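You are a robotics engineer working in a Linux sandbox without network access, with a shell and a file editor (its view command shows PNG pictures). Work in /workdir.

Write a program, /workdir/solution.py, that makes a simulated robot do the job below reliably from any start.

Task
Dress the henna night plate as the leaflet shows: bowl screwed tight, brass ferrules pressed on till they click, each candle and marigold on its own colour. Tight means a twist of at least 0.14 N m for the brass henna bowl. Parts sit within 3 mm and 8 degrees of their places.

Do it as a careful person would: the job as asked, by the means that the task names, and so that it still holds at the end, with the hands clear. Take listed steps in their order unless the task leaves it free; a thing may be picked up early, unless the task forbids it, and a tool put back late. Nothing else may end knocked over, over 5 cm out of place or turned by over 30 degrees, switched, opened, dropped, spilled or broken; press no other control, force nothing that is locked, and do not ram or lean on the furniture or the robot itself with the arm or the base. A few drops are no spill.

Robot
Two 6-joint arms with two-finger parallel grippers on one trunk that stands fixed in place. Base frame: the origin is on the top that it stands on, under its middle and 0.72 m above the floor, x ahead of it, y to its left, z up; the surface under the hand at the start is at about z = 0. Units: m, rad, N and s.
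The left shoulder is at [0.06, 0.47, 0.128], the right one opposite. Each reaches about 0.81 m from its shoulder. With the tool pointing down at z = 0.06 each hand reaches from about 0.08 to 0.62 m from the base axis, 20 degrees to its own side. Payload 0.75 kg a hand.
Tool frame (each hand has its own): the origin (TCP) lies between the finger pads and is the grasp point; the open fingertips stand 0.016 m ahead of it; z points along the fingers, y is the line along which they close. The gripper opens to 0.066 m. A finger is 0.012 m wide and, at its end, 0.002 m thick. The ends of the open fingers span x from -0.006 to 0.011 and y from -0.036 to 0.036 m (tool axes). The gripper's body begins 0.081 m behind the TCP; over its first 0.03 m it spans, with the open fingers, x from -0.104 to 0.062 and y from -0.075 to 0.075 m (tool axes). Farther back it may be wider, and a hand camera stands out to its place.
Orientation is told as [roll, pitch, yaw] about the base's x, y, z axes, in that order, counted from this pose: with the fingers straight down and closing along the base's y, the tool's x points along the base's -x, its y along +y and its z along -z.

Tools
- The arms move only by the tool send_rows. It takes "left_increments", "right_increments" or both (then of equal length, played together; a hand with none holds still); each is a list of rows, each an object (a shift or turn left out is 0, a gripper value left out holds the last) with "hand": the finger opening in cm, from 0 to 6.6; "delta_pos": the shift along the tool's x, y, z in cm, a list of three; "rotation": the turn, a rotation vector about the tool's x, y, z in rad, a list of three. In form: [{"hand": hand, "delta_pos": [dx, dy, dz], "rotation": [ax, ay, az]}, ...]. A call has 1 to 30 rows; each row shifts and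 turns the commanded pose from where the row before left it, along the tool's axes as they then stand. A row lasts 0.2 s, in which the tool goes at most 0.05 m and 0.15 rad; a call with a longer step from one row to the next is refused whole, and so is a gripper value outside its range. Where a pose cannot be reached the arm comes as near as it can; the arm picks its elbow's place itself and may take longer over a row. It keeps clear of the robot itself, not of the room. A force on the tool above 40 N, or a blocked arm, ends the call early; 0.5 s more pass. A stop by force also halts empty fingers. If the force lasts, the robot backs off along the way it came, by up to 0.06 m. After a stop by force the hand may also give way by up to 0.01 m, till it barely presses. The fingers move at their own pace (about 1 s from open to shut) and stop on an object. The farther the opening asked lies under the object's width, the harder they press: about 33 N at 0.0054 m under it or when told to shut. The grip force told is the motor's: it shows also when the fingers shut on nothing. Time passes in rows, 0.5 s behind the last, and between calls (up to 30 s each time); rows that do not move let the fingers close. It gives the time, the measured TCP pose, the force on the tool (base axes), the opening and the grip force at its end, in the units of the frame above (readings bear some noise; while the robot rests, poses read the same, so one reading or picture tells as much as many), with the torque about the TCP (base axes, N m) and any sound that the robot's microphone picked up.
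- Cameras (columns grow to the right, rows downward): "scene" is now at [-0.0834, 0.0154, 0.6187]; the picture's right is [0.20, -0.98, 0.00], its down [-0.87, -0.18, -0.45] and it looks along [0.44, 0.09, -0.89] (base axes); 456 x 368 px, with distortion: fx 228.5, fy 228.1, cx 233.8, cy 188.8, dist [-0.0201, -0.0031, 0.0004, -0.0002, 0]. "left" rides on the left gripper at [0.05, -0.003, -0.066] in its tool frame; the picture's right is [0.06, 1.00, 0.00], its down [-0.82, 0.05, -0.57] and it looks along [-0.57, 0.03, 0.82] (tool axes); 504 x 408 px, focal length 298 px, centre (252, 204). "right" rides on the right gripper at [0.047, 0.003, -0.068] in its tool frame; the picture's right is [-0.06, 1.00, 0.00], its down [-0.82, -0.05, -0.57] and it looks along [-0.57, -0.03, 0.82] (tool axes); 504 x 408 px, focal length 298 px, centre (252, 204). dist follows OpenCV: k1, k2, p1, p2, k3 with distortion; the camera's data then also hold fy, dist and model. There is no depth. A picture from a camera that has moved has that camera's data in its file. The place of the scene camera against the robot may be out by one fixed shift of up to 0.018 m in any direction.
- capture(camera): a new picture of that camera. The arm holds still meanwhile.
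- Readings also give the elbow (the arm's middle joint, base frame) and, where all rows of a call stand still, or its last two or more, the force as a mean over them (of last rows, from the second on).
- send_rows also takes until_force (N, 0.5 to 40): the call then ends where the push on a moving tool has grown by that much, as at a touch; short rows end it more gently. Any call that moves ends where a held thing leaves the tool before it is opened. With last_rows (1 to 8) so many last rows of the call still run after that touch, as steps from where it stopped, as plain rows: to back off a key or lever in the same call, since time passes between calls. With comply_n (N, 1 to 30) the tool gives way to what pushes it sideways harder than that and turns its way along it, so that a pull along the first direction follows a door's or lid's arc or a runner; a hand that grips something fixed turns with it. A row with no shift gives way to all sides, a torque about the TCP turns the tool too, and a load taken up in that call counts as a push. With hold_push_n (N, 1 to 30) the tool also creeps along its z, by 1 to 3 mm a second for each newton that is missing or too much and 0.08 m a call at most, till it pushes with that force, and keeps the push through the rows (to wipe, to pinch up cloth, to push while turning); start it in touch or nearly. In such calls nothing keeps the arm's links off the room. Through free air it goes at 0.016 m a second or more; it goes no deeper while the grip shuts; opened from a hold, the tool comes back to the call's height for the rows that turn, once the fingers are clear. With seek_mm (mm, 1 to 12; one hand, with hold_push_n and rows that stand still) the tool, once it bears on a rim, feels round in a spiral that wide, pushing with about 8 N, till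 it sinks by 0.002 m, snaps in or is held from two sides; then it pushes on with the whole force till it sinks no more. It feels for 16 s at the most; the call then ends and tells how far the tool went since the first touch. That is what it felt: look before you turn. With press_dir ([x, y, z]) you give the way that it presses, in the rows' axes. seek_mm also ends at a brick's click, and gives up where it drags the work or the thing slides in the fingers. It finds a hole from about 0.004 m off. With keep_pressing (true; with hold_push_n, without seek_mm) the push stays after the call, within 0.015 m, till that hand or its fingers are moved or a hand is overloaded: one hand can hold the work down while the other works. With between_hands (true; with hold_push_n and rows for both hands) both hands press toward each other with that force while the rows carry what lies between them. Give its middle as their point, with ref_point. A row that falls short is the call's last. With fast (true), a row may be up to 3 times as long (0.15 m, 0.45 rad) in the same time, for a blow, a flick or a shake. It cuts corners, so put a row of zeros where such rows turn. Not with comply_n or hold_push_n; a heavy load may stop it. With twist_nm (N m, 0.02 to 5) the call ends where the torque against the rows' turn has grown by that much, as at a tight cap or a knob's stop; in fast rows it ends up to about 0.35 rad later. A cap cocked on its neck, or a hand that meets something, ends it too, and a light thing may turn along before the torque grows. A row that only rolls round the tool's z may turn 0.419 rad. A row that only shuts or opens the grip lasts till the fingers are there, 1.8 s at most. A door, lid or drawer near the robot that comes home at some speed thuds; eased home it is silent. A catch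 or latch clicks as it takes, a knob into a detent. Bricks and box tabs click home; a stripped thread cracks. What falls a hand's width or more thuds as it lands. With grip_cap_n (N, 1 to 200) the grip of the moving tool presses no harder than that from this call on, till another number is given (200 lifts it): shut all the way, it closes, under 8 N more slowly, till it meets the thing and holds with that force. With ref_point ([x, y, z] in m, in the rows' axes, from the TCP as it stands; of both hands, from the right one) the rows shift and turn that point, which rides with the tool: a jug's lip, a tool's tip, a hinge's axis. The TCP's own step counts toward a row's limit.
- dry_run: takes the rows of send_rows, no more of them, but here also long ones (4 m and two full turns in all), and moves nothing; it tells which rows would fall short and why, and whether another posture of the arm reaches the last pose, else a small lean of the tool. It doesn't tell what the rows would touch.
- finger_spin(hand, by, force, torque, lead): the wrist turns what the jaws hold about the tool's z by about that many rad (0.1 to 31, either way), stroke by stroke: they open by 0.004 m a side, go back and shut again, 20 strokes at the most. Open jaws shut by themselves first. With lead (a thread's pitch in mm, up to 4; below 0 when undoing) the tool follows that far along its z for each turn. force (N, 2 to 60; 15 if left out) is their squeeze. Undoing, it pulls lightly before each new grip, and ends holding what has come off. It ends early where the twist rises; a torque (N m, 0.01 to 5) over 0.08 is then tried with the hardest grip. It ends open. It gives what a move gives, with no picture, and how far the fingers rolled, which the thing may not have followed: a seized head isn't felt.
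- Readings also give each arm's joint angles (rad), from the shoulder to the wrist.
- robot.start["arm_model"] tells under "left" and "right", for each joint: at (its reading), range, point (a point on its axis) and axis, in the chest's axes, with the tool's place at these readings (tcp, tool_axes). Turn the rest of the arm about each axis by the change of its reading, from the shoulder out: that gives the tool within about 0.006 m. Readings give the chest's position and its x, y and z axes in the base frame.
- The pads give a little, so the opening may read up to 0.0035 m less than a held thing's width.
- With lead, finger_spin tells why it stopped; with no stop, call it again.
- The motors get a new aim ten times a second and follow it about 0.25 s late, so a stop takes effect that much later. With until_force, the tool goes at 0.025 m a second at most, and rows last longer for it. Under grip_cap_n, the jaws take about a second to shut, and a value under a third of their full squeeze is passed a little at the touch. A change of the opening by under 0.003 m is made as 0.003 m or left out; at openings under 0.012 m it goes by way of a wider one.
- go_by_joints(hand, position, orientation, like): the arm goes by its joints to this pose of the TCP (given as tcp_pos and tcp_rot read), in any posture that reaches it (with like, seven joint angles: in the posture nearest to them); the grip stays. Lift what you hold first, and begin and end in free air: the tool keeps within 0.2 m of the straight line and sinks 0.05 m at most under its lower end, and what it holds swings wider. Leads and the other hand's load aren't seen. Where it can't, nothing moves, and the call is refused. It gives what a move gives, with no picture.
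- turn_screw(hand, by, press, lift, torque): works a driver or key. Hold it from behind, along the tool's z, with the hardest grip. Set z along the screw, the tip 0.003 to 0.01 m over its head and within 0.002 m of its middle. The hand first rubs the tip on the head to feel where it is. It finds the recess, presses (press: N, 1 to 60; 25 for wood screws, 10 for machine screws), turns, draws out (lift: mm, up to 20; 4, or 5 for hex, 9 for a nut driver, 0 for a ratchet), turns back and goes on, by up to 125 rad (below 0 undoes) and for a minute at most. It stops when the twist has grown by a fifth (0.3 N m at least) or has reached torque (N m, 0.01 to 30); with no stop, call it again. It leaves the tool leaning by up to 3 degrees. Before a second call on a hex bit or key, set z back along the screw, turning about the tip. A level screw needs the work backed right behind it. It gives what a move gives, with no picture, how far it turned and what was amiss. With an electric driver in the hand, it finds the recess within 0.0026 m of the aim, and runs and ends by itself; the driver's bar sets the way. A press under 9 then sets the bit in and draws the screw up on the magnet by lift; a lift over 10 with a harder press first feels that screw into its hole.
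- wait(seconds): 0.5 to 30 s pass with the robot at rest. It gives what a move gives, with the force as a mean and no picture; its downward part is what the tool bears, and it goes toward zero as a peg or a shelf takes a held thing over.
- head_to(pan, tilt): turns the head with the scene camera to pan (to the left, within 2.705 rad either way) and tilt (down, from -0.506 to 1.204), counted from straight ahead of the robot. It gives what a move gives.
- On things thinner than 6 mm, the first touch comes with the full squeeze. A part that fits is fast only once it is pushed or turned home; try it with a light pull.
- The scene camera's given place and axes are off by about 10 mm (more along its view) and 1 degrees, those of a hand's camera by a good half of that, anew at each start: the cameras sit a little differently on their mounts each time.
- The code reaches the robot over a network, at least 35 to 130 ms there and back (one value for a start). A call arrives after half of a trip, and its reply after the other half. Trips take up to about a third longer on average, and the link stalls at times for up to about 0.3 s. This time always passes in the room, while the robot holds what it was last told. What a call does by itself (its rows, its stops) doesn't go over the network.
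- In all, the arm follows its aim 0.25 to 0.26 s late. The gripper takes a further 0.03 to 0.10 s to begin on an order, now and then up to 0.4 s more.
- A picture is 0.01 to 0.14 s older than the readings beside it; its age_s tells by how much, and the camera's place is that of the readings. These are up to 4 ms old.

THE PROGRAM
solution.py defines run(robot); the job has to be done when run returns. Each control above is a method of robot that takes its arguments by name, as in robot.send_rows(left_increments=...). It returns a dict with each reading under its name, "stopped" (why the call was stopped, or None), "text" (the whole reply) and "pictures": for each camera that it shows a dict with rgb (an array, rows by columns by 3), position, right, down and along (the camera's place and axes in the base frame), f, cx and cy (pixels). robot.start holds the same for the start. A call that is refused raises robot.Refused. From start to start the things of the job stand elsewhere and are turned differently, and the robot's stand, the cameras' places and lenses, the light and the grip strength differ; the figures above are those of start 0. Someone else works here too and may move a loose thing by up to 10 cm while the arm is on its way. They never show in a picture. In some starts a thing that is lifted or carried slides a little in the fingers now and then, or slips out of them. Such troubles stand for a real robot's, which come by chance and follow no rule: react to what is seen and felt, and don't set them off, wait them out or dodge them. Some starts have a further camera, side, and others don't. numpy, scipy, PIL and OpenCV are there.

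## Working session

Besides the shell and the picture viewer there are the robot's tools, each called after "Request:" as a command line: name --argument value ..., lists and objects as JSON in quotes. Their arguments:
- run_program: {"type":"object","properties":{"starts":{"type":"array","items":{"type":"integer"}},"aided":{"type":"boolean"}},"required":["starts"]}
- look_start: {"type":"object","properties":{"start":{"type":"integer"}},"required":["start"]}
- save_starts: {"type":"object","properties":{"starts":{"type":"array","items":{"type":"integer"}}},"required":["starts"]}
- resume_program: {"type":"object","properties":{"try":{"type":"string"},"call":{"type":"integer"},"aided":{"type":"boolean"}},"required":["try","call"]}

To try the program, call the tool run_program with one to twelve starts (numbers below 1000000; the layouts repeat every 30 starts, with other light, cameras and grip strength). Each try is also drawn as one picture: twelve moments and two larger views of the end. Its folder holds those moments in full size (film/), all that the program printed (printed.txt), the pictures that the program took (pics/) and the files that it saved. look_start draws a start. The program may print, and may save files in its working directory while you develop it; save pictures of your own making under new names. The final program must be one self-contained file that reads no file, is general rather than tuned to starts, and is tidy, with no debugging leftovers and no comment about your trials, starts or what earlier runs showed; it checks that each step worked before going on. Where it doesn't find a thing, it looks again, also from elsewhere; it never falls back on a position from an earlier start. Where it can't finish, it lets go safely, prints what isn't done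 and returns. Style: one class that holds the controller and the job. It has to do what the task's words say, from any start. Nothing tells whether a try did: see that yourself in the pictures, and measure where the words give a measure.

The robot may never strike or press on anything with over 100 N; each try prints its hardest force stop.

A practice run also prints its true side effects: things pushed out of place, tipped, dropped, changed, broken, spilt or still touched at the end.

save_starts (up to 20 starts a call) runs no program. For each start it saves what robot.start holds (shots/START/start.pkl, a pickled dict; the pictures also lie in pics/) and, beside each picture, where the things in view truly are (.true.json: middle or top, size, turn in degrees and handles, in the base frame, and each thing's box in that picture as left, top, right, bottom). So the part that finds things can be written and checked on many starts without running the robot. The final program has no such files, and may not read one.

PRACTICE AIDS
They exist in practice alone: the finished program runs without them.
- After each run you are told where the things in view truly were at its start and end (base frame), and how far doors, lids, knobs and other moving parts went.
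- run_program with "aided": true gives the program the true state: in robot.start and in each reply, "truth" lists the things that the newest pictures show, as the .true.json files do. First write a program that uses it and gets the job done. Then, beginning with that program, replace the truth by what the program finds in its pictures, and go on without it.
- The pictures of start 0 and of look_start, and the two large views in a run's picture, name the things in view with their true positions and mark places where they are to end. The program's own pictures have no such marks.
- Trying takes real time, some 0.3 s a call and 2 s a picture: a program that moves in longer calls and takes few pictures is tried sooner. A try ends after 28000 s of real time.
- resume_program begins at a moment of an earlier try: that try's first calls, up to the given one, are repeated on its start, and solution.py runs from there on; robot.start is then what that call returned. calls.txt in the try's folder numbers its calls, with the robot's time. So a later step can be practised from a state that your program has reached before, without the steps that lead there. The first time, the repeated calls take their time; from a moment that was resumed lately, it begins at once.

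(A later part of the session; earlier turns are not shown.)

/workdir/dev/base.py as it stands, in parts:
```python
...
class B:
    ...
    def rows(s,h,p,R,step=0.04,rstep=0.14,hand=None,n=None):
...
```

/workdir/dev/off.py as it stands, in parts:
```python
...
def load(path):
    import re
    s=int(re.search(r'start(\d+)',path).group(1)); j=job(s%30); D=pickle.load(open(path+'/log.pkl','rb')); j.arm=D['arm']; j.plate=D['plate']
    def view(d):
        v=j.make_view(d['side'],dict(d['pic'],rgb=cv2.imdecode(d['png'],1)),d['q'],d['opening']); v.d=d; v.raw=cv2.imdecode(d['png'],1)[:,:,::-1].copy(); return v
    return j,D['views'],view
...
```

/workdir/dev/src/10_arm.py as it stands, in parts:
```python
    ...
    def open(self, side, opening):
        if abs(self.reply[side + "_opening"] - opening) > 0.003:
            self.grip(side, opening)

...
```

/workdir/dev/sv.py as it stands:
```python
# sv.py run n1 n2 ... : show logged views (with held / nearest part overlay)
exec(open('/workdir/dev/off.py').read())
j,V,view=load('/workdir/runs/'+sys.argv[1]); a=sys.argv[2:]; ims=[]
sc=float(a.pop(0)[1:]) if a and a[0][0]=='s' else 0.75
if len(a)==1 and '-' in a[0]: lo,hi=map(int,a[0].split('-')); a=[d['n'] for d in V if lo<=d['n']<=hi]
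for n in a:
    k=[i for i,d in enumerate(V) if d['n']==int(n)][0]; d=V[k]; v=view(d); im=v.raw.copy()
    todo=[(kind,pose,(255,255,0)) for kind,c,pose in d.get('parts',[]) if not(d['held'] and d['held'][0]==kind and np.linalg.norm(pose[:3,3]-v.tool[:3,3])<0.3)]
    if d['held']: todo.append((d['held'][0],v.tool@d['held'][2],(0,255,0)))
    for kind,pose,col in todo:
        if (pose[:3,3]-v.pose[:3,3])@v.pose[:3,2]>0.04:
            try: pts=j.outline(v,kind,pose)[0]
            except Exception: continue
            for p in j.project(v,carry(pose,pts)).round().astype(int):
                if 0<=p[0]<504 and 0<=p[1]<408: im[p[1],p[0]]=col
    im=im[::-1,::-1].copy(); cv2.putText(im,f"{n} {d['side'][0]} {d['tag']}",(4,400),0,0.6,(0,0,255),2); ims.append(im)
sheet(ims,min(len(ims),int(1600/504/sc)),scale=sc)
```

```bash
cd /workdir && cat dev/src/22_part.py dev/src/60_handle.py dev/src/80_job.py
```

```text
    # ------------------------------------------------------------------ a part in a picture

    def bare(self, kind, pose):
        """The part's profile without what is sunk into a block, a socket or a ferrule."""
        profile, foot = SHAPES[kind].profile, pose[:3, 3]
        sunk = 0.0
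        if kind in MOUTH_HEIGHT and pose[2, 2] > 0.97:
            if np.linalg.norm(carry(self.plate, FLOWERS)[:, :2] - foot[:2], axis=1).min() < 0.005:
                sunk = FACE_HEIGHT + MOUTH_HEIGHT[kind] - foot[2]
            elif kind == "candle" and self.on_block(foot):
                sunk = BLOCK_HEIGHT - foot[2]
        return np.maximum(profile, [0, np.clip(sunk, 0, profile[2, 1] - 1e-4)])

    def on_block(self, at):
        return any(np.abs(at - block)[:2].max() < BLOCK_SIZE / 2 for block in self.blocks)

    def draw(self, view, kind, pose):
        """An image that holds, where the part would show, the number of its piece plus one."""
        profile = self.bare(kind, pose)
        rings = self.project(view, carry(pose, profile[:, None, :1] * RING + profile[:, None, 1:] * UP))
        rings = (16 * np.clip(rings, -2000, 2000)).astype(np.int32)
        eye = (view.pose[:3, 3] - pose[:3, 3]) @ pose[:3, 2]
        image = np.zeros(view.value.shape, np.uint8)
        for i in np.argsort(-np.abs((profile[1:, 1] + profile[:-1, 1]) / 2 - eye), kind="stable"):
            cv2.fillConvexPoly(image, cv2.convexHull(rings[i:i + 2].reshape(-1, 2)), int(i) + 1, shift=4)
        return image

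    def match(self, view, part, pose):
        """The telling area in which the part would show, and how much of it has the right colours (both in pixels)."""
        image = self.draw(view, part.kind, pose)
        x, y, width, height = cv2.boundingRect(image)
        box = np.s_[y:y + height, x:x + width]
        pieces, area, right = image[box], 0, 0.0
        colours = np.array([None] + self.colours_of(part))
        for colour in set(colours[1:]):
            shown = (colours == colour)[pieces] & self.telling(view, colour)[box]
            area, right = area + shown.sum(), right + self.coloured(view, colour)[box][shown].sum()
        return area, right

    @staticmethod
    def colours_of(part):
        form = SHAPES[part.kind]
        return [form.painted.get(i, part.colour) for i in range(len(form.profile) - 1)]

    def outline(self, view, kind, pose):
        """Points of the part's outline in its own frame, and their outward normals in the picture."""
        profile = self.bare(kind, pose)
        eye = carry(inverse(pose), view.pose[:3, 3])
        (radii, heights), (widen, rise) = profile[:-1].T, np.diff(profile, axis=0).T
        ring = circle(64)
        facing = rise[:, None] * (ring @ eye - radii[:, None]) - (widen * (eye[2] - heights))[:, None]
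        i, k = np.nonzero(facing[:-1] * facing[1:] < 0)
        points, tangents = [ring[k] * radii[i + 1, None] + UP * heights[i + 1, None]], [np.cross(UP, ring[k])]
        for i in np.flatnonzero(rise > 0):
            cosine = (radii[i] + widen[i] / rise[i] * (eye[2] - heights[i])) / (np.hypot(*eye[:2]) + 1e-9)
            count = int(np.hypot(widen[i], rise[i]) / 0.0013) + 1
            for sign in (-1, 1) if abs(cosine) < 1 else ():
                out = rz(np.arctan2(eye[1], eye[0]) + sign * np.arccos(cosine))[:, 0]
                along = widen[i] * out + rise[i] * UP
                points.append(radii[i] * out + heights[i] * UP + (np.arange(count)[:, None] + 0.5) / count * along)
                tangents.append(np.tile(unit(along), (count, 1)))
        points, tangents = np.concatenate(points), np.concatenate(tangents)
        pixels = self.project(view, carry(pose, points))
        normals = (self.project(view, carry(pose, points + 1e-5 * tangents)) - pixels)[:, ::-1] * [1, -1]
        normals /= np.linalg.norm(normals, axis=1, keepdims=True) + 1e-12
        inside = self.sample(self.draw(view, kind, pose) > 0, pixels + np.array([-2, 2])[:, None, None] * normals) > 0.5
        keep = inside[0] != inside[1]
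        return points[keep], (normals * np.where(inside[0], 1, -1)[:, None])[keep]

    def edges(self, view, pose, points, normals, inside, reach):
        """Search along the normals for where the image `inside` falls off or, without one, for any sharp edge.

        Returns the points that are in sight, their normals, the pixels found and how clear each edge is.
        """
        if not len(points):
            return points, normals, normals, np.zeros(0)
        steps = np.arange(-reach - 3, reach + 3.1, 0.5)
        lines = self.project(view, carry(pose, points))[:, None] + steps[:, None] * normals[:, None]
        rgb, window = self.sample(view.rgb, lines), np.lib.stride_tricks.sliding_window_view
        slope = np.linalg.norm(rgb[:, 2:] - rgb[:, :-2], axis=2)[:, 4:-4]
        drop = (np.minimum(slope[:, 1:-1] / 15 - 0.6, 0.8) if inside is None
                else window(self.sample(inside, lines), 13, axis=1) @ np.r_[[0.2] * 5, 0, 0, 0, [-0.2] * 5])
        strength = (np.minimum(np.sqrt(slope), slope / 4)[:, 1:-1] * (0.25 + np.clip(drop, -0.24, 1))
                    * np.exp(-0.5 * (steps[6:-6] / reach) ** 2))
        peaks = (slope[:, 1:-1] >= slope[:, 2:]) & (slope[:, 1:-1] > slope[:, :-2])
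        i, k = np.arange(len(points)), (strength * peaks).argmax(1)
        a, b, c = (slope[i, k + d] for d in range(3))
        found = lines[i, k + 6] + 0.25 * np.clip((c - a) / (2 * b - a - c + 1e-6), -1, 1)[:, None] * normals
        clear = np.minimum(b / 15, 1) * np.clip(0.3 + 0.9 * drop[i, k], 0, 1) * peaks[i, k]
        seen = window(self.sample(view.free, lines), 13, axis=1)[i, k].min(1) > 0.9
        return points[seen], normals[seen], found[seen], clear[seen]

    def part_edges(self, view, part, pose, reach):
        """The edges of a part.

        From above, the bowl's wall mirrors the table, but the inside of its rim is clear. A candle in the hand
        is seen at so flat an angle that it loses its colour towards its edges.
        """
        if part.kind == "candle" and part is self.arm[view.side].held:
            return self.edges(view, pose, *self.outline(view, part.kind, pose), None, reach)
        top, found = carry(pose, SHAPES[part.kind].length * UP), []
        steep = unit(view.pose[:3, 3] - top) @ pose[:3, 2] if part.kind == "bowl" else 0.0
        if steep > 0.2:
            pixels = self.project(view, carry(pose, BOWL_RIM))
            normals = (np.roll(pixels, 1, 0) - np.roll(pixels, -1, 0))[:, ::-1] * [1, -1]
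            normals /= np.linalg.norm(normals, axis=1, keepdims=True) + 1e-12
            found.append(self.edges(view, pose, BOWL_RIM, normals, -1.5 * np.log(view.value + 5), reach))
        if steep < 0.75:
            inside = sum(self.coloured(view, colour) for colour in set(self.colours_of(part)) - {"henna"})
            found.append(self.edges(view, pose, *self.outline(view, part.kind, pose), inside, reach))
        return [np.concatenate(columns) for columns in zip(*found)]

    def fit_part(self, views, part, pose, prior, reaches=(8, 4, 2, 1.5)):
        """Move the part's outline onto its edges in the pictures.

        `prior` gives, for a pose, what else is known as misses in standard deviations. Returns the pose and the
        share of the visible outline that lies on an edge.
        """
        for reach in reaches:
            found = [(view, *self.part_edges(view, part, pose, reach)) for view in views]

            def misses(x):
                moved = nudged(pose, np.r_[x, 0])
                return np.concatenate([((self.project(view, carry(moved, points)) - pixels) * normals).sum(1)
                                       for view, points, normals, pixels, _ in found])

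            weights = np.concatenate([item[4] for item in found])
            step = np.zeros(5)
            for _ in range(2):
                trust = np.sqrt(weights / (1 + (misses(step) / (0.35 * reach)) ** 2)) / 1.5
                step = fit(lambda x: np.r_[trust * misses(x), prior(nudged(pose, np.r_[x, 0]))], [0.01] * 3 + [0.3] * 2, 2)
            on_edge = ((np.abs(misses(step)) < 1.2) * weights).sum() / (len(weights) + 10)
            pose = nudged(pose, np.r_[step, 0])
        return pose, on_edge

    def blemish(self, view, pose):
        """The sharpest change of colour down the lower end of a candle at this pose. True wax shows none."""
        eye = carry(inverse(pose), view.pose[:3, 3])
        front = SHAPES["candle"].radius * RING[np.arange(-3, 4)] @ rz(np.arctan2(eye[1], eye[0])).T
        rings = front + np.arange(0.002, 0.028, 0.001)[:, None, None] * UP
        colours = self.sample(view.rgb, self.project(view, carry(pose, rings))).mean(1)
        return np.linalg.norm(colours[2:] - colours[:-2], axis=1).max()

    @staticmethod
    def lowest(kind, pose):
        """Height of the part's lowest point."""
        radii, heights = SHAPES[kind].profile.T
        return pose[2, 3] + (heights * pose[2, 2] - radii * np.hypot(*pose[:2, 2])).min()

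    @staticmethod
    def middle(kind, pose):
        return pose[:3, 3] + SHAPES[kind].heart * pose[:3, 2]

    def resting(self, kind, at, tilt=0.0, heading=0.0):
        """The pose of a part that rests over the point `at`, its top tilted towards the heading."""
        pose = frame(at, rz(heading) @ ry(tilt))
        pose[:3, 3] -= SHAPES[kind].heart * pose[:3, 2]
        return shifted(pose, (at[2] - self.lowest(kind, pose)) * UP)

    # ------------------------------------------------------------------ picking up and putting down

    def refit(self, view, part, pose, prior):
        """The better of a near and a wide search for the part's edges about this pose."""
        return max((self.fit_part([view], part, pose, prior, reaches) for reaches in ((3, 2, 1.5), (14, 8, 4, 2, 1.5))),
                   key=lambda found: found[1])

    def see_standing(self, view, part, shift=0.003, lean=0.04):
        """Correct the pose of a part that has stayed about where it was; raises Trouble if it isn't there."""
        old, middle = part.pose, self.middle(part.kind, part.pose)
        pose, quality = self.refit(view, part, old, lambda p: np.r_[(self.middle(part.kind, p) - middle) / shift,
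                                                                   (p[:3, 2] - old[:3, 2]) / lean])
        area, right = self.match(view, part, pose)
        self.say("standing", part.kind, np.round(1000 * (self.middle(part.kind, pose) - middle), 1), pose[:3, 2], "q %.2f col %.2f low %.4f" % (quality, right / (area + 1), self.lowest(part.kind, pose)))
        if quality < HELD[part.kind]:
            raise Trouble(f"the {part.kind} isn't where it was")
        part.pose = pose

    def see_held(self, side, slack=1, insist=True):
        """Measure how the part sits in the fingers; returns the picture. The pads leave it free only in their plane.

        Where the picture doesn't show it well, the part is taken to sit as before, unless the caller insists.
        """
        part, view = self.arm[side].held, self.look(side)
        old, point = part.in_hand, SHAPES[part.kind].grip * UP
        pinched = carry(old, point)

        def prior(pose):
            new = inverse(view.tool) @ pose
            return np.r_[(carry(new, point) - pinched) / [0.003, 0.0003 * slack, 0.003],
                         (new[:3, 2] - old[:3, 2]) / [0.12, 0.01 * slack, 0.12]]

        def worth(found):
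            flaw = np.clip(self.blemish(view, found[0]) / 100 - 0.12, 0, 0.2) if part.kind == "candle" else 0
            return found[1] - flaw - 0.004 * np.sum(prior(found[0]) ** 2)

        fits = [self.fit_part([view], part, view.tool @ old, prior, (3, 2, 1.5))]
        for swing, slide in SLIPS:
            start = frame(pinched + slide * old[:3, 2], ry(swing)) @ frame(-pinched) @ old
            fits.append(self.fit_part([view], part, view.tool @ start, prior, (9, 4, 2, 1.5)))
        pose, quality = max(fits, key=worth)
        self.say("held", part.kind, np.round(1000 * carry(inverse(view.tool) @ pose, point), 1), np.round((inverse(view.tool) @ pose)[:3, 2], 3), "q %.2f" % quality, "op", view.opening)
        if view.opening < WIDTH[part.kind] or (insist and quality < HELD[part.kind]):
            raise Trouble(f"the {part.kind} isn't properly in the hand")
        part.in_hand = old if quality < HELD[part.kind] else inverse(view.tool) @ pose
        part.pose = view.tool @ part.in_hand
        return view

    def back_off(self, side, way, distance):
        q = self.backed_off(side, self.tool(side), way, distance)
        if q is None:
            raise NoWay("the arm can't back off")
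        self.slide(side, self.tool(side, q), 0.012)

    def pick(self, part, grip):
        """Grip a part as planned and lift it."""
        side, kind, tool = grip.side, part.kind, grip.tool
        in_hand, part.span = inverse(tool) @ part.pose, grip.span
        self.park(OTHER[side])
        self.open(side, part.span)
        self.travel(side, self.backed_off(side, tool, -tool[:3, 2], 0.045))
        self.see_standing(self.look(side), part)
        tool = self.tool_for(in_hand, part.pose, tool)
        self.slide(side, tool, 0.012)
        self.settle(side, tool, tries=2)
        self.state(side, "at")
        opening = self.grip(side, 0.0, SQUEEZE[kind])
        self.state(side, "shut")
        if not WIDTH[kind] < opening < part.span - 0.004:
            raise Trouble(f"the fingers missed the {kind}")
        part.in_hand = inverse(self.tool(side)) @ part.pose
        part.in_hand[1, 3] -= carry(part.in_hand, SHAPES[kind].grip * UP)[1]
        self.arm[side].held = part
        self.back_off(side, UP, 0.04 if kind == "candle" else 0.02)
        self.see_held(side, 4)

    @staticmethod
    def tool_for(in_hand, pose, like):
        """The tool's pose, turned as little as may be from `like`, that gives a held part this foot and axis."""
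        axes = like[:3, :3]
        for _ in range(3):
            axes = turn(np.cross(axes @ in_hand[:3, 2], pose[:3, 2])) @ axes
        return frame(pose[:3, 3] - axes @ in_hand[:3, 3], axes)

    def bring_over(self, side, pose, height, cost_of):
        """Carry the held part to that height over a pose, with the hand turned the handiest way."""
        part, room = self.arm[side].held, self.room(side, alone=True)
        tools = [pose @ frame(0, rz(spin)) @ inverse(part.in_hand) for spin in np.arange(72) * np.pi / 36]
        costs = [cost_of(room, side, tool, part.span) for tool in tools]
        goals = [(cost, self.backed_off(side, tool, UP, height)) for cost, tool in zip(costs, tools) if cost is not None]
        goals = [(cost + 0.02 * np.abs(q - self.joints(side)).sum(), q) for cost, q in goals if q is not None]
        if not goals:
            raise NoWay(f"the {part.kind} can't be put there in this grip")
        self.travel(side, min(goals, key=lambda goal: goal[0])[1])

    def lower(self, side, pose, pace=0.01, **options):
        """Move the held part straight to a pose; returns the tool's goal."""
        tool = self.tool_for(self.arm[side].held.in_hand, pose, self.tool(side))
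        self.slide(side, tool, pace, **options)
        return tool

    def let_go(self, side):
        """Open the fingers and draw them back."""
        part = self.arm[side].held
        part.pose = self.tool(side) @ part.in_hand
        self.open(side, part.span)
        self.arm[side].held = None
        self.back_off(side, -self.tool(side)[:3, 2], 0.045)

    def set_down(self, side, pose):
        """Put the held part on the table."""
        part = self.arm[side].held
        for _ in range(3):
            axis = part.in_hand[:3, 2]
            self.bring_over(side, pose, 0.025, self.grasp_cost)
            self.see_held(side, insist=False)
            if np.linalg.norm(part.in_hand[:3, 2] - axis) < 0.06:
                break
        self.lower(side, shifted(pose, 0.005 * UP))
        self.state(side, "near")
        self.lower(side, shifted(pose, -0.003 * UP), 0.004, touching=True)
        self.state(side, "down")
        self.let_go(side)

    # ------------------------------------------------------------------ the job

    def put_away(self, side):
        """Put the held part on a free spot of the table, standing if the grip allows it."""
        part = self.arm[side].held
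        spots = self.free_spots(self.room(side, alone=True), self.tool(side)[:3, 3] * [1, 1, 0], 8)
        held_at = np.arccos(np.clip((self.tool(side) @ part.in_hand)[2, 2], -1, 1))
        for tilt, headings in ((0, 1), (np.radians(LYING[part.kind]), 8), (held_at, 8)):
            for pose in (self.resting(part.kind, at, tilt, h * np.pi / 4) for at in spots for h in range(headings)):
                with suppress(NoWay):
                    return self.set_down(side, pose)
        raise NoWay(f"the {part.kind} can't be put down")

    def clear_hand(self, side):
        """Leave the hand empty and off the table."""
        part, opening = self.arm[side].held, self.reply[side + "_opening"]
        if part is not None and self.grip(side, 0.0, SQUEEZE[part.kind]) < 0.004:
            part.pose, part.mouth = self.resting(part.kind, self.tool(side)[:3, 3] * [1, 1, 0]), 0.0
            self.arm[side].held = None
        elif part is not None:
            with suppress(NoWay):
                self.back_off(side, UP, 0.03)
            self.put_away(side)
        elif self.reply[side + "_grasp_force"] > 2 and opening > 0.004:
            self.open(side, min(opening + 0.016, OPEN))
        if self.tool(side)[2, 3] < 0.1:
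            self.back_off(side, -self.tool(side)[:3, 2], 0.045)

    def recover(self):
        """After a mishap, clear both hands."""
        for side in SIDES:
            for _ in range(3):
                with suppress(Trouble):
                    self.clear_hand(side)
                    break

    def loose_on_plate(self):
        return [part for part in self.parts if part.place is None and part.pose is not None
                and np.linalg.norm((self.middle(part.kind, part.pose) - self.plate[:3, 3])[:2]) < PLATE_RADIUS]

    def open_places(self):
        return [place for place in PLACES if not any(part.place is place for part in self.parts)]

    def next_part(self):
        """A part that lies in the way on the plate, or else one of those that the leaflet wants next."""
        due = [part for part in self.parts if part.place is None and part.kind == self.open_places()[0].kind]
        return min(self.loose_on_plate() + due, key=lambda part: (
            part.misses // 2, part.pose is None, not any(part is x for x in self.loose_on_plate()), part is not self.last))

    def advance(self, part):
        """Move a part: to its place, to a better grip, or off the plate."""
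        self.locate(part)
        places = [place for place in self.open_places() if (place.kind, place.colour) == (part.kind, part.colour)]
        for place in places:
            if self.sits_in(part.pose, place):
                return self.secure(self.nearer(part.pose[:3, 3]), part, place)
        strays = [self.middle(other.kind, other.pose) for other in self.loose_on_plate() if other is not part]
        places = [place for place in places if all(np.linalg.norm((self.seat(place)[:3, 3] - at)[:2]) > 0.045 for at in strays)]
        grip, place, stop = self.plan(part, places)
        self.pick(part, grip)
        if stop is not None:
            self.set_down(grip.side, stop)
        elif part.kind != self.open_places()[0].kind:
            self.put_away(grip.side)
        else:
            self.fit_in(grip.side, place)

    def dress(self):
        """Fill the places in the leaflet's order, starting a part afresh after a mishap."""
        for _ in range(80):
            if not self.open_places():
                return
            part = self.last = self.next_part()
            try:
                self.advance(part)
            except Trouble as trouble:
                print("Trying again:", trouble)
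                self.say("TROUBLE", trouble)
                part.place, part.misses = None, part.misses + 1
                self.checkpoint("trouble")
                if part.misses > PATIENCE:
                    raise
                self.recover()
        raise Trouble("the parts don't come to their places")

    def review(self):
        """Look the dressed plate over; marigolds and candles that aren't seen in their places count as loose again."""
        side = self.nearer(self.plate[:3, 3])
        self.park(OTHER[side])
        self.open(side, OPEN)
        doubtful = [part for part in self.parts if part.kind in MOUTH_HEIGHT]
        for q in self.viewpoints(side, self.plate[:3, 3] + 0.03 * UP, 0.27)[:12:3]:
            for view in self.visit(side, [q]) if doubtful else ():
                doubtful = [part for part in doubtful if not self.seated(view, part)]
        for part in doubtful:
            self.say("doubtful", part.kind, part.colour)
            part.place = None

    def work(self):
        """Do the job, clear the hands, and tell what is left undone."""
        try:
            if not self.parts:
                self.get_ready()
                self.survey()
                self.checkpoint("surveyed")
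            self.dress()
            self.review()
            self.dress()
        except Trouble as trouble:
            print("Giving up:", trouble)
        self.recover()
        for side in SIDES:
            with suppress(Trouble):
                self.park(side)
        for place in self.open_places():
            print(f"Not done: a {place.colour} {place.kind} isn't fitted.")
        if not self.open_places():
            print("The plate is dressed.")
```

```bash
cd /workdir && cat dev/dbg.py; cat dev/zv.py; python3 dev/sv.py 030_start15 s1 295 299 323
```

```text
import pickle, time, traceback
np.set_printoptions(precision=4, suppress=True, linewidth=200)
RESUME=None
class Dbg(HennaPlate):
    """development wrapper: logs pictures and calls"""
    def __init__(s,robot):
        s.views=[]; s.moves=[]; s.tag=''; s.out=open('dbg.txt','w'); s.ncall=0; s.truth=robot.start.get('truth'); s.things={}
        s.clicks=0; s.last=None; s.patience=8
        if RESUME:
            import base64,zlib
            s.__dict__.update(pickle.loads(zlib.decompress(base64.b64decode(RESUME)))); s.robot=robot
            for p in s.parts:
                p.misses=getattr(p,'misses',0); p.mouth=getattr(p,'mouth',0.); p.span=getattr(p,'span',SPANS[p.kind][0])
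                if p.place is not None: p.place=[x for x in PLACES if x.kind==p.kind and np.allclose(x.at,p.place.at,atol=0.004)][0]
        else: super().__init__(robot)
    def checkpoint(s,name=''):
        d={k:v for k,v in s.__dict__.items() if k not in('moves','views','out','robot','surveyed')}; d['reply']={k:v for k,v in s.reply.items() if k not in('pictures',)}
        pickle.dump(d,open('ck%d.pkl'%s.ncall,'wb')); s.say('CHECKPOINT',name)
    def say(s,*a): print('#%d t%.0f'%(s.ncall,s.reply['t']),*a,file=s.out,flush=True)
    def call(s,name,**k):
        s.ncall+=1; r=super().call(name,**k)
        extra=[l for l in r['text'].split('\n') if not l.startswith(('t:','left_','right_','chest','head','left joints','right joints','stops so far'))]
        if extra: s.say('TEXT',name,extra)
        return r
    def look(s,side):
        s.ncall+=1; r=s.robot.capture(camera=side); p=r['pictures'][side]; s.truth=r.get('truth')
        a=s.arm[side]
        s.views.append(dict(n=s.ncall,tag=s.tag,side=side,pic={k:p[k] for k in('f','cx','cy')},png=cv2.imencode('.png',np.asarray(p['rgb']))[1],q=s.joints(side),opening=s.reply[side+'_opening'],truth=s.truth,other=s.joints(OTHER[side]),held=None if a.held is None else (a.held.kind,a.held.colour,a.held.in_hand.copy()),plate=s.plate,parts=[(x.kind,x.colour,x.pose.copy()) for x in s.parts if x.pose is not None]))
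        v=s.make_view(side,p,s.joints(side),s.reply[side+'_opening']); v.n=s.ncall; return v
    def follow(s,side,path,touching=False,fine=False):
        q0=s.joints(side); c0=s.arm[side].command.copy()
        try: super().follow(side,path,touching,fine)
        finally: s.moves.append(dict(n=s.ncall,side=side,fine=fine,touching=touching,q0=q0,c0=c0,goal=path[-1],last=path[-2] if len(path)>1 else q0,c1=s.arm[side].command.copy(),q1=s.joints(side),held=s.arm[side].held and s.arm[side].held.kind,F=s.reply[side+'_force'],M=s.reply[side+'_moment']))
    def dump(s):
        for a in s.arm.values(): a.held=None
        pickle.dump(dict(views=s.views,arm=s.arm,plate=s.plate,moves=s.moves),open('log.pkl','wb'))
    def state(s,side,tag=''):
        T=s.tool(side); r=s.reply; h=s.arm[side].held
        s.say(tag,side[0],np.round(1000*T[:3,3],1) if h is None else 'foot '+str(np.round(1000*(T@h.in_hand)[:3,3],1)),'roll %.2f'%s.joints(side)[5],'F',r[side+'_force'],'M',r[side+'_moment'],'op',r[side+'_opening'],r[side+'_grasp_force'],(r['stopped'] or '')[:40])
    def rel(j,s,place,tag=''):
        h=j.arm[s].held; p=inverse(j.plate)@j.tool(s)@h.in_hand; r=j.reply
        j.say(tag,'rel',np.round(1000*(p[:3,3]-place.at),1),np.round(np.degrees(p[:2,2]),1),'F',r[s+'_force'],(r['stopped'] or '')[:60])
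    def true(s,name,near):
        c=[t for t in s.truth or [] if name in t['name']]
        if not c: return None
        t=min(c,key=lambda t:np.linalg.norm(np.array(t['centre'])-near[:3])); return t['centre'],t['yaw'],t['tilt']
def guarded(f):
    def run(robot):
        j=Dbg(robot)
        try: f(j)
        except Exception: j.say(traceback.format_exc()); print('EXC',traceback.format_exc()[-300:])
        finally: j.dump()
    return run
# zv.py run n... : zoom on the held part, with studs / sockets drawn
exec(open('/workdir/dev/off.py').read())
j,V,view=load('/workdir/runs/'+sys.argv[1]); ims=[]
for n in sys.argv[2:]:
    k=[i for i,d in enumerate(V) if d['n']==int(n)][0]; d=V[k]; v=view(d); j.plate=d['plate']; pl=j.see_plate(v)
    if pl is not None: j.plate=pl
    kind,col,ih=d['held']; part=SimpleNamespace(kind=kind,colour=col,in_hand=ih,pose=None); j.arm[v.side].held=part; j.look=lambda s:v; j.say=lambda *a:print(n,*a)
    try: j.see_held(v.side)
    except Trouble as e: print(e)
    S=3; size=75; c=j.project(v,carry(part.pose,0.008*UP)); M=np.array([[S,0,-S*(c[0]-size)],[0,S,-S*(c[1]-size)]],float)
    im=cv2.warpAffine(v.raw,M,(2*size*S,)*2,flags=cv2.INTER_CUBIC); im=(255*(im/255)**0.7).astype(np.uint8)
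    def dots(P,col):
        for p in j.project(v,P): cv2.circle(im,tuple(int(round(x)) for x in M@np.r_[p,1]),1,col,-1)
    dots(carry(part.pose,j.outline(v,kind,part.pose)[0]),(255,255,0))
    pts,nn,px,w=j.part_edges(v,part,part.pose,2)
    for p,ww in zip(px,w): cv2.circle(im,tuple(int(round(x)) for x in M@np.r_[p,1]),1,(0,0,255) if ww>0.5 else (255,0,255),-1)
    at=FLOWERS[np.linalg.norm(carry(j.plate,FLOWERS)-part.pose[:3,3],axis=1).argmin()]
    r={'ferrule':0.003,'marigold':0.0035,'candle':0.0138,'bowl':0.003}[kind]
    dots(carry(j.plate,at+r*RING[::2]+ENTRY[kind]*UP),(0,255,0))
    im=im[::-1,::-1].copy(); cv2.putText(im,n,(4,20),0,0.6,(0,0,255),2); ims.append(im)
sheet(ims,min(len(ims),4))
```

View /workdir/dev/a.png

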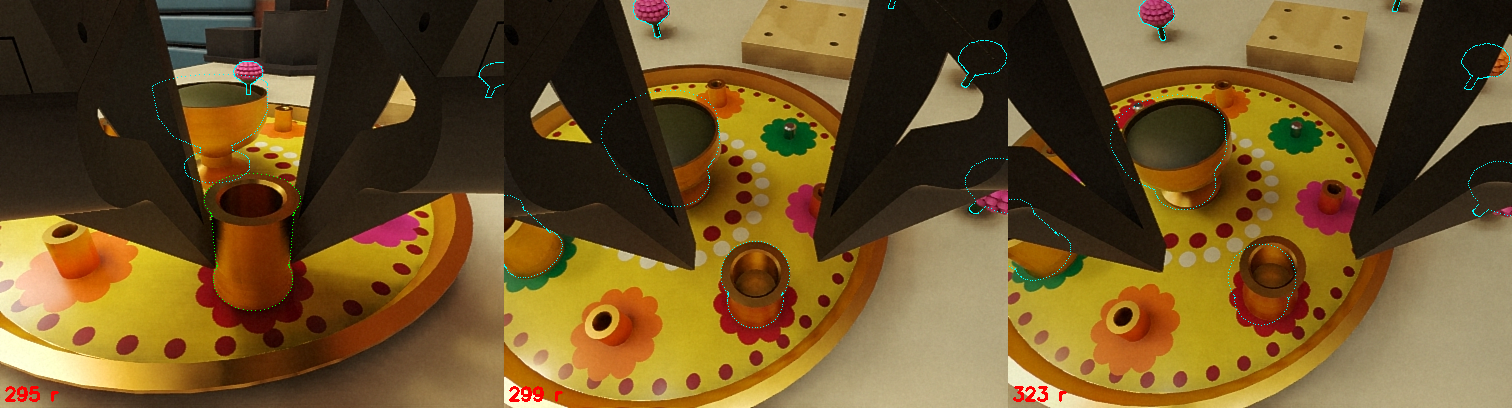

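```bash
cd /workdir && cat > dev/t21.py <<'E'
exec(open('/workdir/dev/off.py').read())
j,V,view=load('/workdir/runs/'+sys.argv[1])
for n in sys.argv[2:]:
    d=[d for d in V if d['n']==int(n)][0]
    print(n, 'plate',d['plate'][:3,3], np.degrees(np.arctan2(d['plate'][1,0],d['plate'][0,0])))
    for t in d['truth']:
        if 'ferrule' in t['name'] or 'plate' in t['name']: print('   ',{k:v for k,v in t.items() if k not in('box','size')})
E
python3 dev/t21.py 030_start15 295 299 323; grep -n "seated ferrule" runs/0{29,30}*/dbg.txt | cut -c1-120 | head -70
```

```text
295 plate [0.2277 0.073  0.0042] 95.37587755717118
    {'name': 'henna night plate', 'centre': [0.225, 0.069, 0.011], 'yaw': 95.0, 'tilt': 0, 'foot_top_z': [0.0, 0.021]}
    {'name': 'candle ferrule', 'centre': [0.17, 0.003, 0.021], 'yaw': 91.0, 'tilt': 0, 'foot_top_z': [0.004, 0.038]}
    {'name': 'candle ferrule', 'centre': [0.291, 0.013, 0.023], 'yaw': 174.0, 'tilt': 1, 'foot_top_z': [0.006, 0.04]}
    {'name': 'candle ferrule', 'centre': [0.497, -0.351, 0.013], 'yaw': -147.0, 'tilt': 91, 'foot_top_z': [0.0, 0.027]}
    {'name': 'candle ferrule', 'centre': [0.542, -0.277, 0.013], 'yaw': -144.0, 'tilt': 91, 'foot_top_z': [0.0, 0.027]}
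299 plate [0.2274 0.0731 0.0042] 95.39096523225334
    {'name': 'henna night plate', 'centre': [0.225, 0.069, 0.011], 'yaw': 95.0, 'tilt': 0, 'foot_top_z': [0.0, 0.021]}
    {'name': 'candle ferrule', 'centre': [0.17, 0.003, 0.021], 'yaw': 91.0, 'tilt': 0, 'foot_top_z': [0.004, 0.038]}
    {'name': 'candle ferrule', 'centre': [0.291, 0.013, 0.022], 'yaw': 176.0, 'tilt': 0, 'foot_top_z': [0.005, 0.039]}
    {'name': 'candle ferrule', 'centre': [0.497, -0.351, 0.013], 'yaw': -147.0, 'tilt': 91, 'foot_top_z': [0.0, 0.027]}
    {'name': 'candle ferrule', 'centre': [0.542, -0.277, 0.013], 'yaw': -144.0, 'tilt': 91, 'foot_top_z': [0.0, 0.027]}
323 plate [0.2276 0.0733 0.004 ] 95.32213081554386
    {'name': 'henna night plate', 'centre': [0.227, 0.072, 0.011], 'yaw': 96.0, 'tilt': 0, 'foot_top_z': [0.0, 0.021]}
    {'name': 'candle ferrule', 'centre': [0.173, 0.006, 0.021], 'yaw': 92.0, 'tilt': 0, 'foot_top_z': [0.004, 0.038]}
    {'name': 'candle ferrule', 'centre': [0.294, 0.019, 0.022], 'yaw': 163.0, 'tilt': 0, 'foot_top_z': [0.005, 0.039]}
    {'name': 'candle ferrule', 'centre': [0.497, -0.351, 0.013], 'yaw': -147.0, 'tilt': 91, 'foot_top_z': [0.0, 0.027]}
    {'name': 'candle ferrule', 'centre': [0.542, -0.277, 0.013], 'yaw': -144.0, 'tilt': 91, 'foot_top_z': [0.0, 0.027]}
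runs/030_start10/dbg.txt:98:#224 t390 seated ferrule [-1.7  2.1 -0.2] [ 3.1 -3.5]
runs/030_start10/dbg.txt:143:#290 t492 seated ferrule [0.3 0.1 1.1] [-0.2  0. ]
runs/030_start10/dbg.txt:187:#354 t599 seated ferrule [-0.7 -0.2  1.3] [0.1 0.1]
runs/030_start10/dbg.txt:233:#420 t713 seated ferrule [ 0.7 -0.2  1.7] [0.2 0.1]
runs/030_start11/dbg.txt:123:#319 t546 seated ferrule [-0.5  0.3  1.3] [-0.2 -0.1]
runs/030_start11/dbg.txt:168:#388 t661 seated ferrule [-0.6 -0.2 -4.6] [0.9 4. ]
runs/030_start11/dbg.txt:215:#456 t769 seated ferrule [ 0.5 -2.1 -0.9] [-3.5 -1.1]
runs/030_start11/dbg.txt:276:#552 t925 seated ferrule [0.6 0.2 0.3] [ 0.2 -0.5]
runs/030_start12/dbg.txt:97:#228 t407 seated ferrule [-0.6  0.2  1.1] [ 0.2 -0. ]
runs/030_start12/dbg.txt:145:#299 t516 seated ferrule [ 0.3 -0.4  0.4] [-0.2 -0.1]
runs/030_start12/dbg.txt:191:#362 t616 seated ferrule [-0.3  0.3  0.9] [-0.1  0.3]
runs/030_start12/dbg.txt:237:#431 t717 seated ferrule [-0.3 -0.3  1.2] [0.1 0.1]
runs/030_start13/dbg.txt:102:#241 t420 seated ferrule [ 0.2 -0.3  0.9] [ 0.2 -0. ]
runs/030_start13/dbg.txt:157:#326 t573 seated ferrule [-0.   0.5  1.4] [-0.1 -0.4]
runs/030_start13/dbg.txt:220:#423 t722 seated ferrule [ 0.7 -0.1  1.1] [-0.   0.3]
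runs/030_start13/dbg.txt:266:#491 t828 seated ferrule [-0.1  0.1  1.2] [ 0.2 -0.2]
runs/030_start14/dbg.txt:105:#266 t475 seated ferrule [-0.2 -0.8  1.7] [ 0.  -0.2]
runs/030_start14/dbg.txt:165:#363 t639 seated ferrule [-0.2 -0.5  0.9] [-0.3  0. ]
runs/030_start14/dbg.txt:223:#448 t768 seated ferrule [ 1.4 -2.4 -0.6] [-3.7 -2.9]
runs/030_start14/dbg.txt:270:#518 t872 seated ferrule [-0.5 -0.8  1.6] [-0.1  0. ]
runs/030_start15/dbg.txt:98:#233 t410 seated ferrule [0.  0.4 1.3] [-0.2  0.1]
runs/030_start15/dbg.txt:143:#299 t507 seated ferrule [ 2.4  0.5 -0. ] [ 1.3 -4.6]
runs/030_start15/dbg.txt:165:#323 t532 seated ferrule [ 2.8 -1.  -0.6] [-1.3 -3.7]
runs/030_start15/dbg.txt:201:#372 t629 seated ferrule [0.3 0.5 0.7] [0.3 0. ]
runs/030_start15/dbg.txt:254:#448 t754 seated ferrule [ 0.1 -0.5  1. ] [-0.1 -0. ]
runs/030_start16/dbg.txt:102:#247 t454 seated ferrule [0.2 0.3 0.6] [ 0.1 -0.3]
runs/030_start16/dbg.txt:155:#333 t614 seated ferrule [-0.9  0.  -5. ] [0.2 4.2]
runs/030_start16/dbg.txt:211:#421 t754 seated ferrule [ 0.3 -0.1  0.8] [-0.  -0.3]
runs/030_start16/dbg.txt:267:#526 t939 seated ferrule [-0.4 -0.1  1. ] [-0.3 -0.2]
runs/030_start8/dbg.txt:116:#265 t492 seated ferrule [-0.7 -0.3  0.6] [-0.6  0. ]
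runs/030_start8/dbg.txt:163:#331 t594 seated ferrule [ 1.6 -1.9 -0.5] [ 1.6 -4.8]
runs/030_start8/dbg.txt:220:#417 t736 seated ferrule [-0.6 -0.3  1.3] [-0.2 -0. ]
runs/030_start8/dbg.txt:264:#489 t850 seated ferrule [ 1.8 -2.1 -0.6] [ 1.8 -4.6]
```

```bash
cd /workdir && cat > dev/t22.py <<'E'
import sys,re,glob
for f in sorted(glob.glob('/workdir/runs/02[6-9]*/dbg.txt')+glob.glob('/workdir/runs/03*/dbg.txt')):
    L=open(f).read().split('\n'); out=[]; i=0
    while i<len(L):
        if ' tips ' in L[i]:
            k=i; rows=[]; snap=False; at=None
            while k<len(L) and re.search(r' (tips|bear|hold push|TEXT) ',L[k]):
                if 'snap' in L[k]: snap=True
                else:
                    m=re.search(r'(tips|bear \d+|hold push) ([lr]) \[(.*?)\] roll (\S+) F \[(.*?)\]',L[k])
                    if m: rows.append((m[1],m[2],[float(x) for x in m[3].split()],float(m[4]),[float(x) for x in m[5].split(',')]))
                k+=1
            a=rows[1][2]; b=rows[-2][2] if len(rows)>3 else a; c=rows[-1][2]
            out.append('%s %s%s r%.1f d(%.1f %.1f) j(%.1f %.1f %.1f)'%(rows[-1][1],rows[-1][0].replace('bear ',''),'' if snap else '!',rows[-1][3],b[0]-a[0],b[1]-a[1],c[0]-b[0],c[1]-b[1],c[2]-b[2])); i=k
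        else:
            if 'snap' in L[i]: out.append('early')
            i+=1
    if out: print(f.split('/')[-2],' | '.join(out))
E
python3 dev/t22.py; grep -n "FINGERTIPS =" -B3 -A3 dev/src/*.py; cat dev/src/02_geo.py
```

```text
026_start1 early | early | early | early
027_start0 l 26 r-0.9 d(1.1 -0.6) j(1.3 1.2 -0.4)
027_start3 r 30 r1.7 d(0.1 1.1) j(-1.2 -0.6 -0.2) | r 22 r-2.2 d(0.2 1.2) j(1.4 -0.5 -0.4) | l 30 r2.1 d(0.9 -1.4) j(-1.4 0.4 -0.5) | l 22 r-2.5 d(0.3 -0.3) j(0.7 0.4 -1.2)
027_start4 l 19 r1.5 d(0.8 -1.4) j(-1.1 -0.1 -0.9) | l 26 r-2.4 d(0.6 -0.6) j(0.8 0.7 -0.5) | r 30 r1.4 d(0.8 2.2) j(-0.4 -0.2 -0.3) | r 22 r-2.4 d(0.9 0.6) j(0.3 -0.5 -0.8)
029_start0 l 19 r-0.9 d(0.8 -0.6) j(0.3 0.5 -1.1) | l 16 r0.8 d(0.2 -0.4) j(-1.7 0.6 -0.6) | l 26 r-2.6 d(0.6 -1.0) j(0.4 0.3 -0.8) | r 40! r-0.3 d(1.9 1.2) j(0.0 -0.1 -0.1) | r 64! r-0.3 d(-1.5 -0.7) j(-0.3 -0.4 -0.1) | r 26 r-0.3 d(-0.4 0.0) j(0.0 -0.7 -0.7)
029_start2 r 22 r0.8 d(0.2 1.1) j(-0.8 -0.8 -0.6) | r 22 r-1.0 d(0.6 0.7) j(0.6 -0.8 -0.7) | l 22 r-0.6 d(0.6 -0.6) j(0.0 0.5 -0.6) | l 26 r-2.5 d(0.4 -1.0) j(0.1 -0.1 -0.7)
029_start5 l 22 r-1.8 d(0.2 -0.9) j(0.6 1.1 -0.5) | l 22 r2.2 d(0.7 -0.8) j(-1.4 -0.1 -0.2) | l 47! r0.5 d(0.6 -1.0) j(-0.1 0.0 0.0) | l 22 r0.5 d(0.1 0.0) j(-1.5 0.6 -0.3) | l 26 r-2.7 d(0.6 -0.8) j(0.0 -0.4 -0.9)
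029_start6 l 26 r1.8 d(0.0 -1.3) j(-0.6 0.0 -0.8) | l 22 r0.0 d(0.0 -0.3) j(-1.4 0.8 -0.6) | r 22 r-2.6 d(1.3 0.3) j(-0.1 0.2 -0.7) | r 26 r1.3 d(-0.4 0.7) j(-1.0 -0.3 -0.3)
029_start7 r 30 r0.9 d(0.2 1.1) j(-1.2 -1.5 -0.9) | r 33 r-1.5 d(0.3 -0.8) j(0.4 -0.2 -0.7) | l 36 r-1.6 d(-0.7 -1.5) j(0.0 0.0 0.0) | l 26 r1.2 d(-0.2 -0.6) j(-0.9 0.5 -0.6)
029_start9 r 33 r0.1 d(1.3 1.5) j(-1.5 -1.8 -1.3) | r 22 r-1.7 d(0.9 1.5) j(0.4 -1.4 -0.5) | l 26 r1.0 d(0.0 -1.0) j(-1.2 0.1 -0.6) | l 30 r-2.4 d(0.1 -0.5) j(0.2 0.1 -0.7)
030_start10 r 22 r-1.0 d(-0.6 1.2) j(1.5 -1.8 -0.4) | r 19 r-2.8 d(0.1 0.3) j(0.4 0.6 -0.6) | l 26 r1.6 d(0.2 -0.8) j(-0.9 0.2 -0.7) | l 26 r-2.4 d(0.3 -1.1) j(0.7 0.3 -0.8)
030_start11 r 22 r0.3 d(-1.6 1.5) j(-0.2 -0.7 -0.8) | l 30 r-1.2 d(1.3 -0.6) j(-0.4 0.6 -0.4) | l 30 r0.7 d(0.1 -2.1) j(-1.1 1.3 -0.1) | l 19 r0.6 d(0.3 -0.5) j(-0.5 0.4 -0.7)
030_start12 r 22 r-0.4 d(0.4 0.8) j(0.5 -1.0 -0.5) | r 26 r-2.2 d(0.4 1.0) j(0.3 -0.1 -0.9) | l 26 r1.4 d(0.3 -0.5) j(-1.5 -0.3 -0.7) | l 22 r-2.6 d(0.7 -0.5) j(0.2 0.1 -0.8)
030_start13 r 22 r1.5 d(-0.2 0.3) j(-1.3 0.2 -0.6) | r 36 r-0.3 d(0.5 0.7) j(-1.5 -1.3 -0.5) | l 26 r1.1 d(1.0 -1.5) j(-1.7 1.0 -0.4) | l 26 r-2.5 d(0.3 -0.6) j(0.2 0.1 -1.3)
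030_start14 r 30 r-1.6 d(-0.3 0.3) j(1.4 -0.9 -0.3) | r 26 r-2.8 d(0.5 0.9) j(0.3 -0.1 -0.6) | l 26 r1.4 d(0.7 -1.4) j(-1.9 0.1 -0.5) | l 22 r-2.5 d(0.1 0.0) j(0.2 -0.5 -0.8)
030_start15 r 22 r0.9 d(-0.3 0.8) j(-0.9 -0.5 -0.7) | r hold push! r-0.9 d(1.1 1.6) j(3.7 5.8 0.0) | l 50 r0.8 d(-0.5 -1.8) j(-1.2 1.8 0.4) | l 22 r-1.8 d(1.3 -1.0) j(0.1 0.7 -0.7)
030_start16 l 19 r0.8 d(0.3 -0.8) j(-1.0 0.4 -0.5) | l 22 r-0.9 d(1.0 -1.4) j(0.1 1.0 -0.1) | l 22 r-0.6 d(-0.2 -0.6) j(0.0 0.8 -0.2) | r 22 r-0.3 d(0.0 0.3) j(-0.2 -0.6 -0.2)
030_start8 r 26 r-2.1 d(0.6 1.2) j(-0.6 -0.3 -1.1) | r 30 r-0.3 d(-0.1 0.4) j(-0.2 -0.4 -0.8) | l 19 r-1.1 d(1.3 -3.0) j(0.5 0.9 -0.7) | l 26 r-2.9 d(0.9 0.0) j(-0.4 0.1 -0.9)
dev/src/02_geo.py-41-BOTTOM = {"bowl": 0.0042, "ferrule": 0.0013, "marigold": 0.002, "candle": 0.015}
dev/src/02_geo.py-42-# How widely (mm) a part feels round for its place in each try; the easily swung ones first try without.
dev/src/02_geo.py-43-SEEKS = {"bowl": (4,) * 4, "ferrule": (4,) * 4, "marigold": (0, 0, 2, 0, 3, 3), "candle": (0, 0, 3, 0, 4, 4)}
dev/src/02_geo.py:44:BOWL_IN_HAND, FINGERTIPS = frame(0.05 * UP, DOWN), frame([0.0037, 0, 0.016], DOWN)
dev/src/02_geo.py-45-STROKE, TIGHT, FIRM = 2.7, 0.33, 0.21
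dev/src/02_geo.py-46-PATIENCE = 7

# The hand as balls (x, y, z, radius) in the tool's frame; a finger's y counts from its pad.
OPEN = 0.066
FINGER = np.array([[x + s * half, y, z, radius] for s in (-1, 1) for x, half, y, z, radius in (
    (0.004, 0.003, 0.0012, 0.0125, 0.003), (0.003, 0.004, 0.004, 0.003, 0.0045), (0.002, 0.006, 0.007, -0.008, 0.0065),
    (0.001, 0.009, 0.01, -0.023, 0.009), (0.0, 0.014, 0.017, -0.047, 0.014))])
FINGER_CORNERS = np.array([[x, y, z] for xs, ys, z in (((-0.001, 0.0085), (0, 0.002), 0.0155), ((-0.027, 0.027), (0.003, 0.03), -0.045),
                                                      ((-0.02, 0.02), (0.003, 0.03), -0.068)) for x in xs for y in ys])
GRIPPER = np.array([[x, y, -0.087, 0.017] for x in (-0.008, 0.008) for y in (-0.063, -0.032, 0, 0.032, 0.063)]
                   + [[x, y, z, 0.016] for x, z in ((-0.101, -0.112), (-0.075, -0.122)) for y in (-0.011, 0.011)]
                   + [[0.05, 0, -0.084, 0.013], [-0.015, 0, -0.12, 0.033], [-0.008, 0, -0.16, 0.035]])

# The robot's mast and arm bases, the walls, and the neighbouring work place on the right.
MAST = np.array([[0.02 - 0.25 * z, 0.0, z, 0.028] for z in np.arange(0.09, 0.5, 0.03)])
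FIXED_RINGS = [(0.0, 0.0, 0.0, 0.05, 0.07), (0.06, 0.47, 0.0, 0.11, 0.16), (0.06, -0.47, 0.0, 0.11, 0.16)]
FIXED_BOXES = [(frame([1.25, 0.0, 0.0]), np.array([0.5, 2, 2])), (frame([0.0, 1.16, 0.0]), np.array([2, 0.5, 2])),
               (frame([0.5, -1.09, 0.0]), np.array([0.33, 0.5, 0.13])), (frame([0.7, -1.0, 0.0], ry(0.49)), np.array([0.18, 0.5, 0.4]))]
# Until the table has been surveyed, the hands stay out of where things may stand.
UNSURVEYED = {"table": (frame([0.3, 0.0, 0.0]), np.array([0.6, 1.0, 0.085])),
              "leaflet": (frame([0.71, 0.08, 0.0], ry(0.35)), np.array([0.2, 0.36, 0.36]))}

# Grips. An angle is the tool's lean against the part's axis; the costs weigh against one more regrip.
ANGLES = np.arange(-170, 181, 10)
PINCH = {"bowl": (0.001, 0, 0.007), "ferrule": (0.003, 0, 0.007), "marigold": (0.003, 0, 0.006), "candle": (0.003, 0, 0.01)}
SPANS = {"bowl": (OPEN,), "ferrule": (0.042, 0.034), "marigold": (0.048, 0.04), "candle": (0.034, 0.026)}
FITTING = {"bowl": {0: 0.0},
           "ferrule": {-20: 0.4, -10: 0.2, 0: 0.0, 10: 0.0, 20: 0.1, 30: 0.4},
           "marigold": {-40: 1.2, 0: 0.8, 10: 0.5, 20: 0.2, 30: 0.0, 40: 0.1, 50: 0.3},
           "candle": {-40: 0.8, -20: 0.4, 0: 0.2, 10: 0.1, 20: 0.0, 30: 0.1, 40: 0.3, 50: 0.7}}
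LYING = {"bowl": 74, "ferrule": 90, "marigold": 84, "candle": 90}
WIDTH = {"bowl": 0.051, "ferrule": 0.02, "marigold": 0.024, "candle": 0.012}
SQUEEZE = {"bowl": 200, "ferrule": 200, "marigold": 15, "candle": 20}
SLIPS = [(swing, 0) for swing in (0, -0.1, 0.1, -0.2, 0.2, -0.33, 0.33)] + [(0, slide) for slide in (-0.004, 0.004, -0.008)]
HELD = {"bowl": 0.3, "ferrule": 0.22, "marigold": 0.22, "candle": 0.22}

# The places on the plate in the leaflet's order, and the heights of a part's foot as it meets its place and rests in it.
PLACES = [SimpleNamespace(kind=kind, colour=colour, at=at) for kind, colour, at in (
    [("bowl", "brass", np.zeros(3))] + [("ferrule", "brass", at) for at in FLOWERS[1::2]]
    + [(kind, FLOWER_COLOURS[i], FLOWERS[i]) for kind, first in (("marigold", 0), ("candle", 1)) for i in range(first, 8, 2)])]
ENTRY = {"bowl": 0.0137, "ferrule": 0.0105, "marigold": 0.017, "candle": 0.034}
BOTTOM = {"bowl": 0.0042, "ferrule": 0.0013, "marigold": 0.002, "candle": 0.015}
# How widely (mm) a part feels round for its place in each try; the easily swung ones first try without.
SEEKS = {"bowl": (4,) * 4, "ferrule": (4,) * 4, "marigold": (0, 0, 2, 0, 3, 3), "candle": (0, 0, 3, 0, 4, 4)}
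BOWL_IN_HAND, FINGERTIPS = frame(0.05 * UP, DOWN), frame([0.0037, 0, 0.016], DOWN)
STROKE, TIGHT, FIRM = 2.7, 0.33, 0.21
PATIENCE = 7
```

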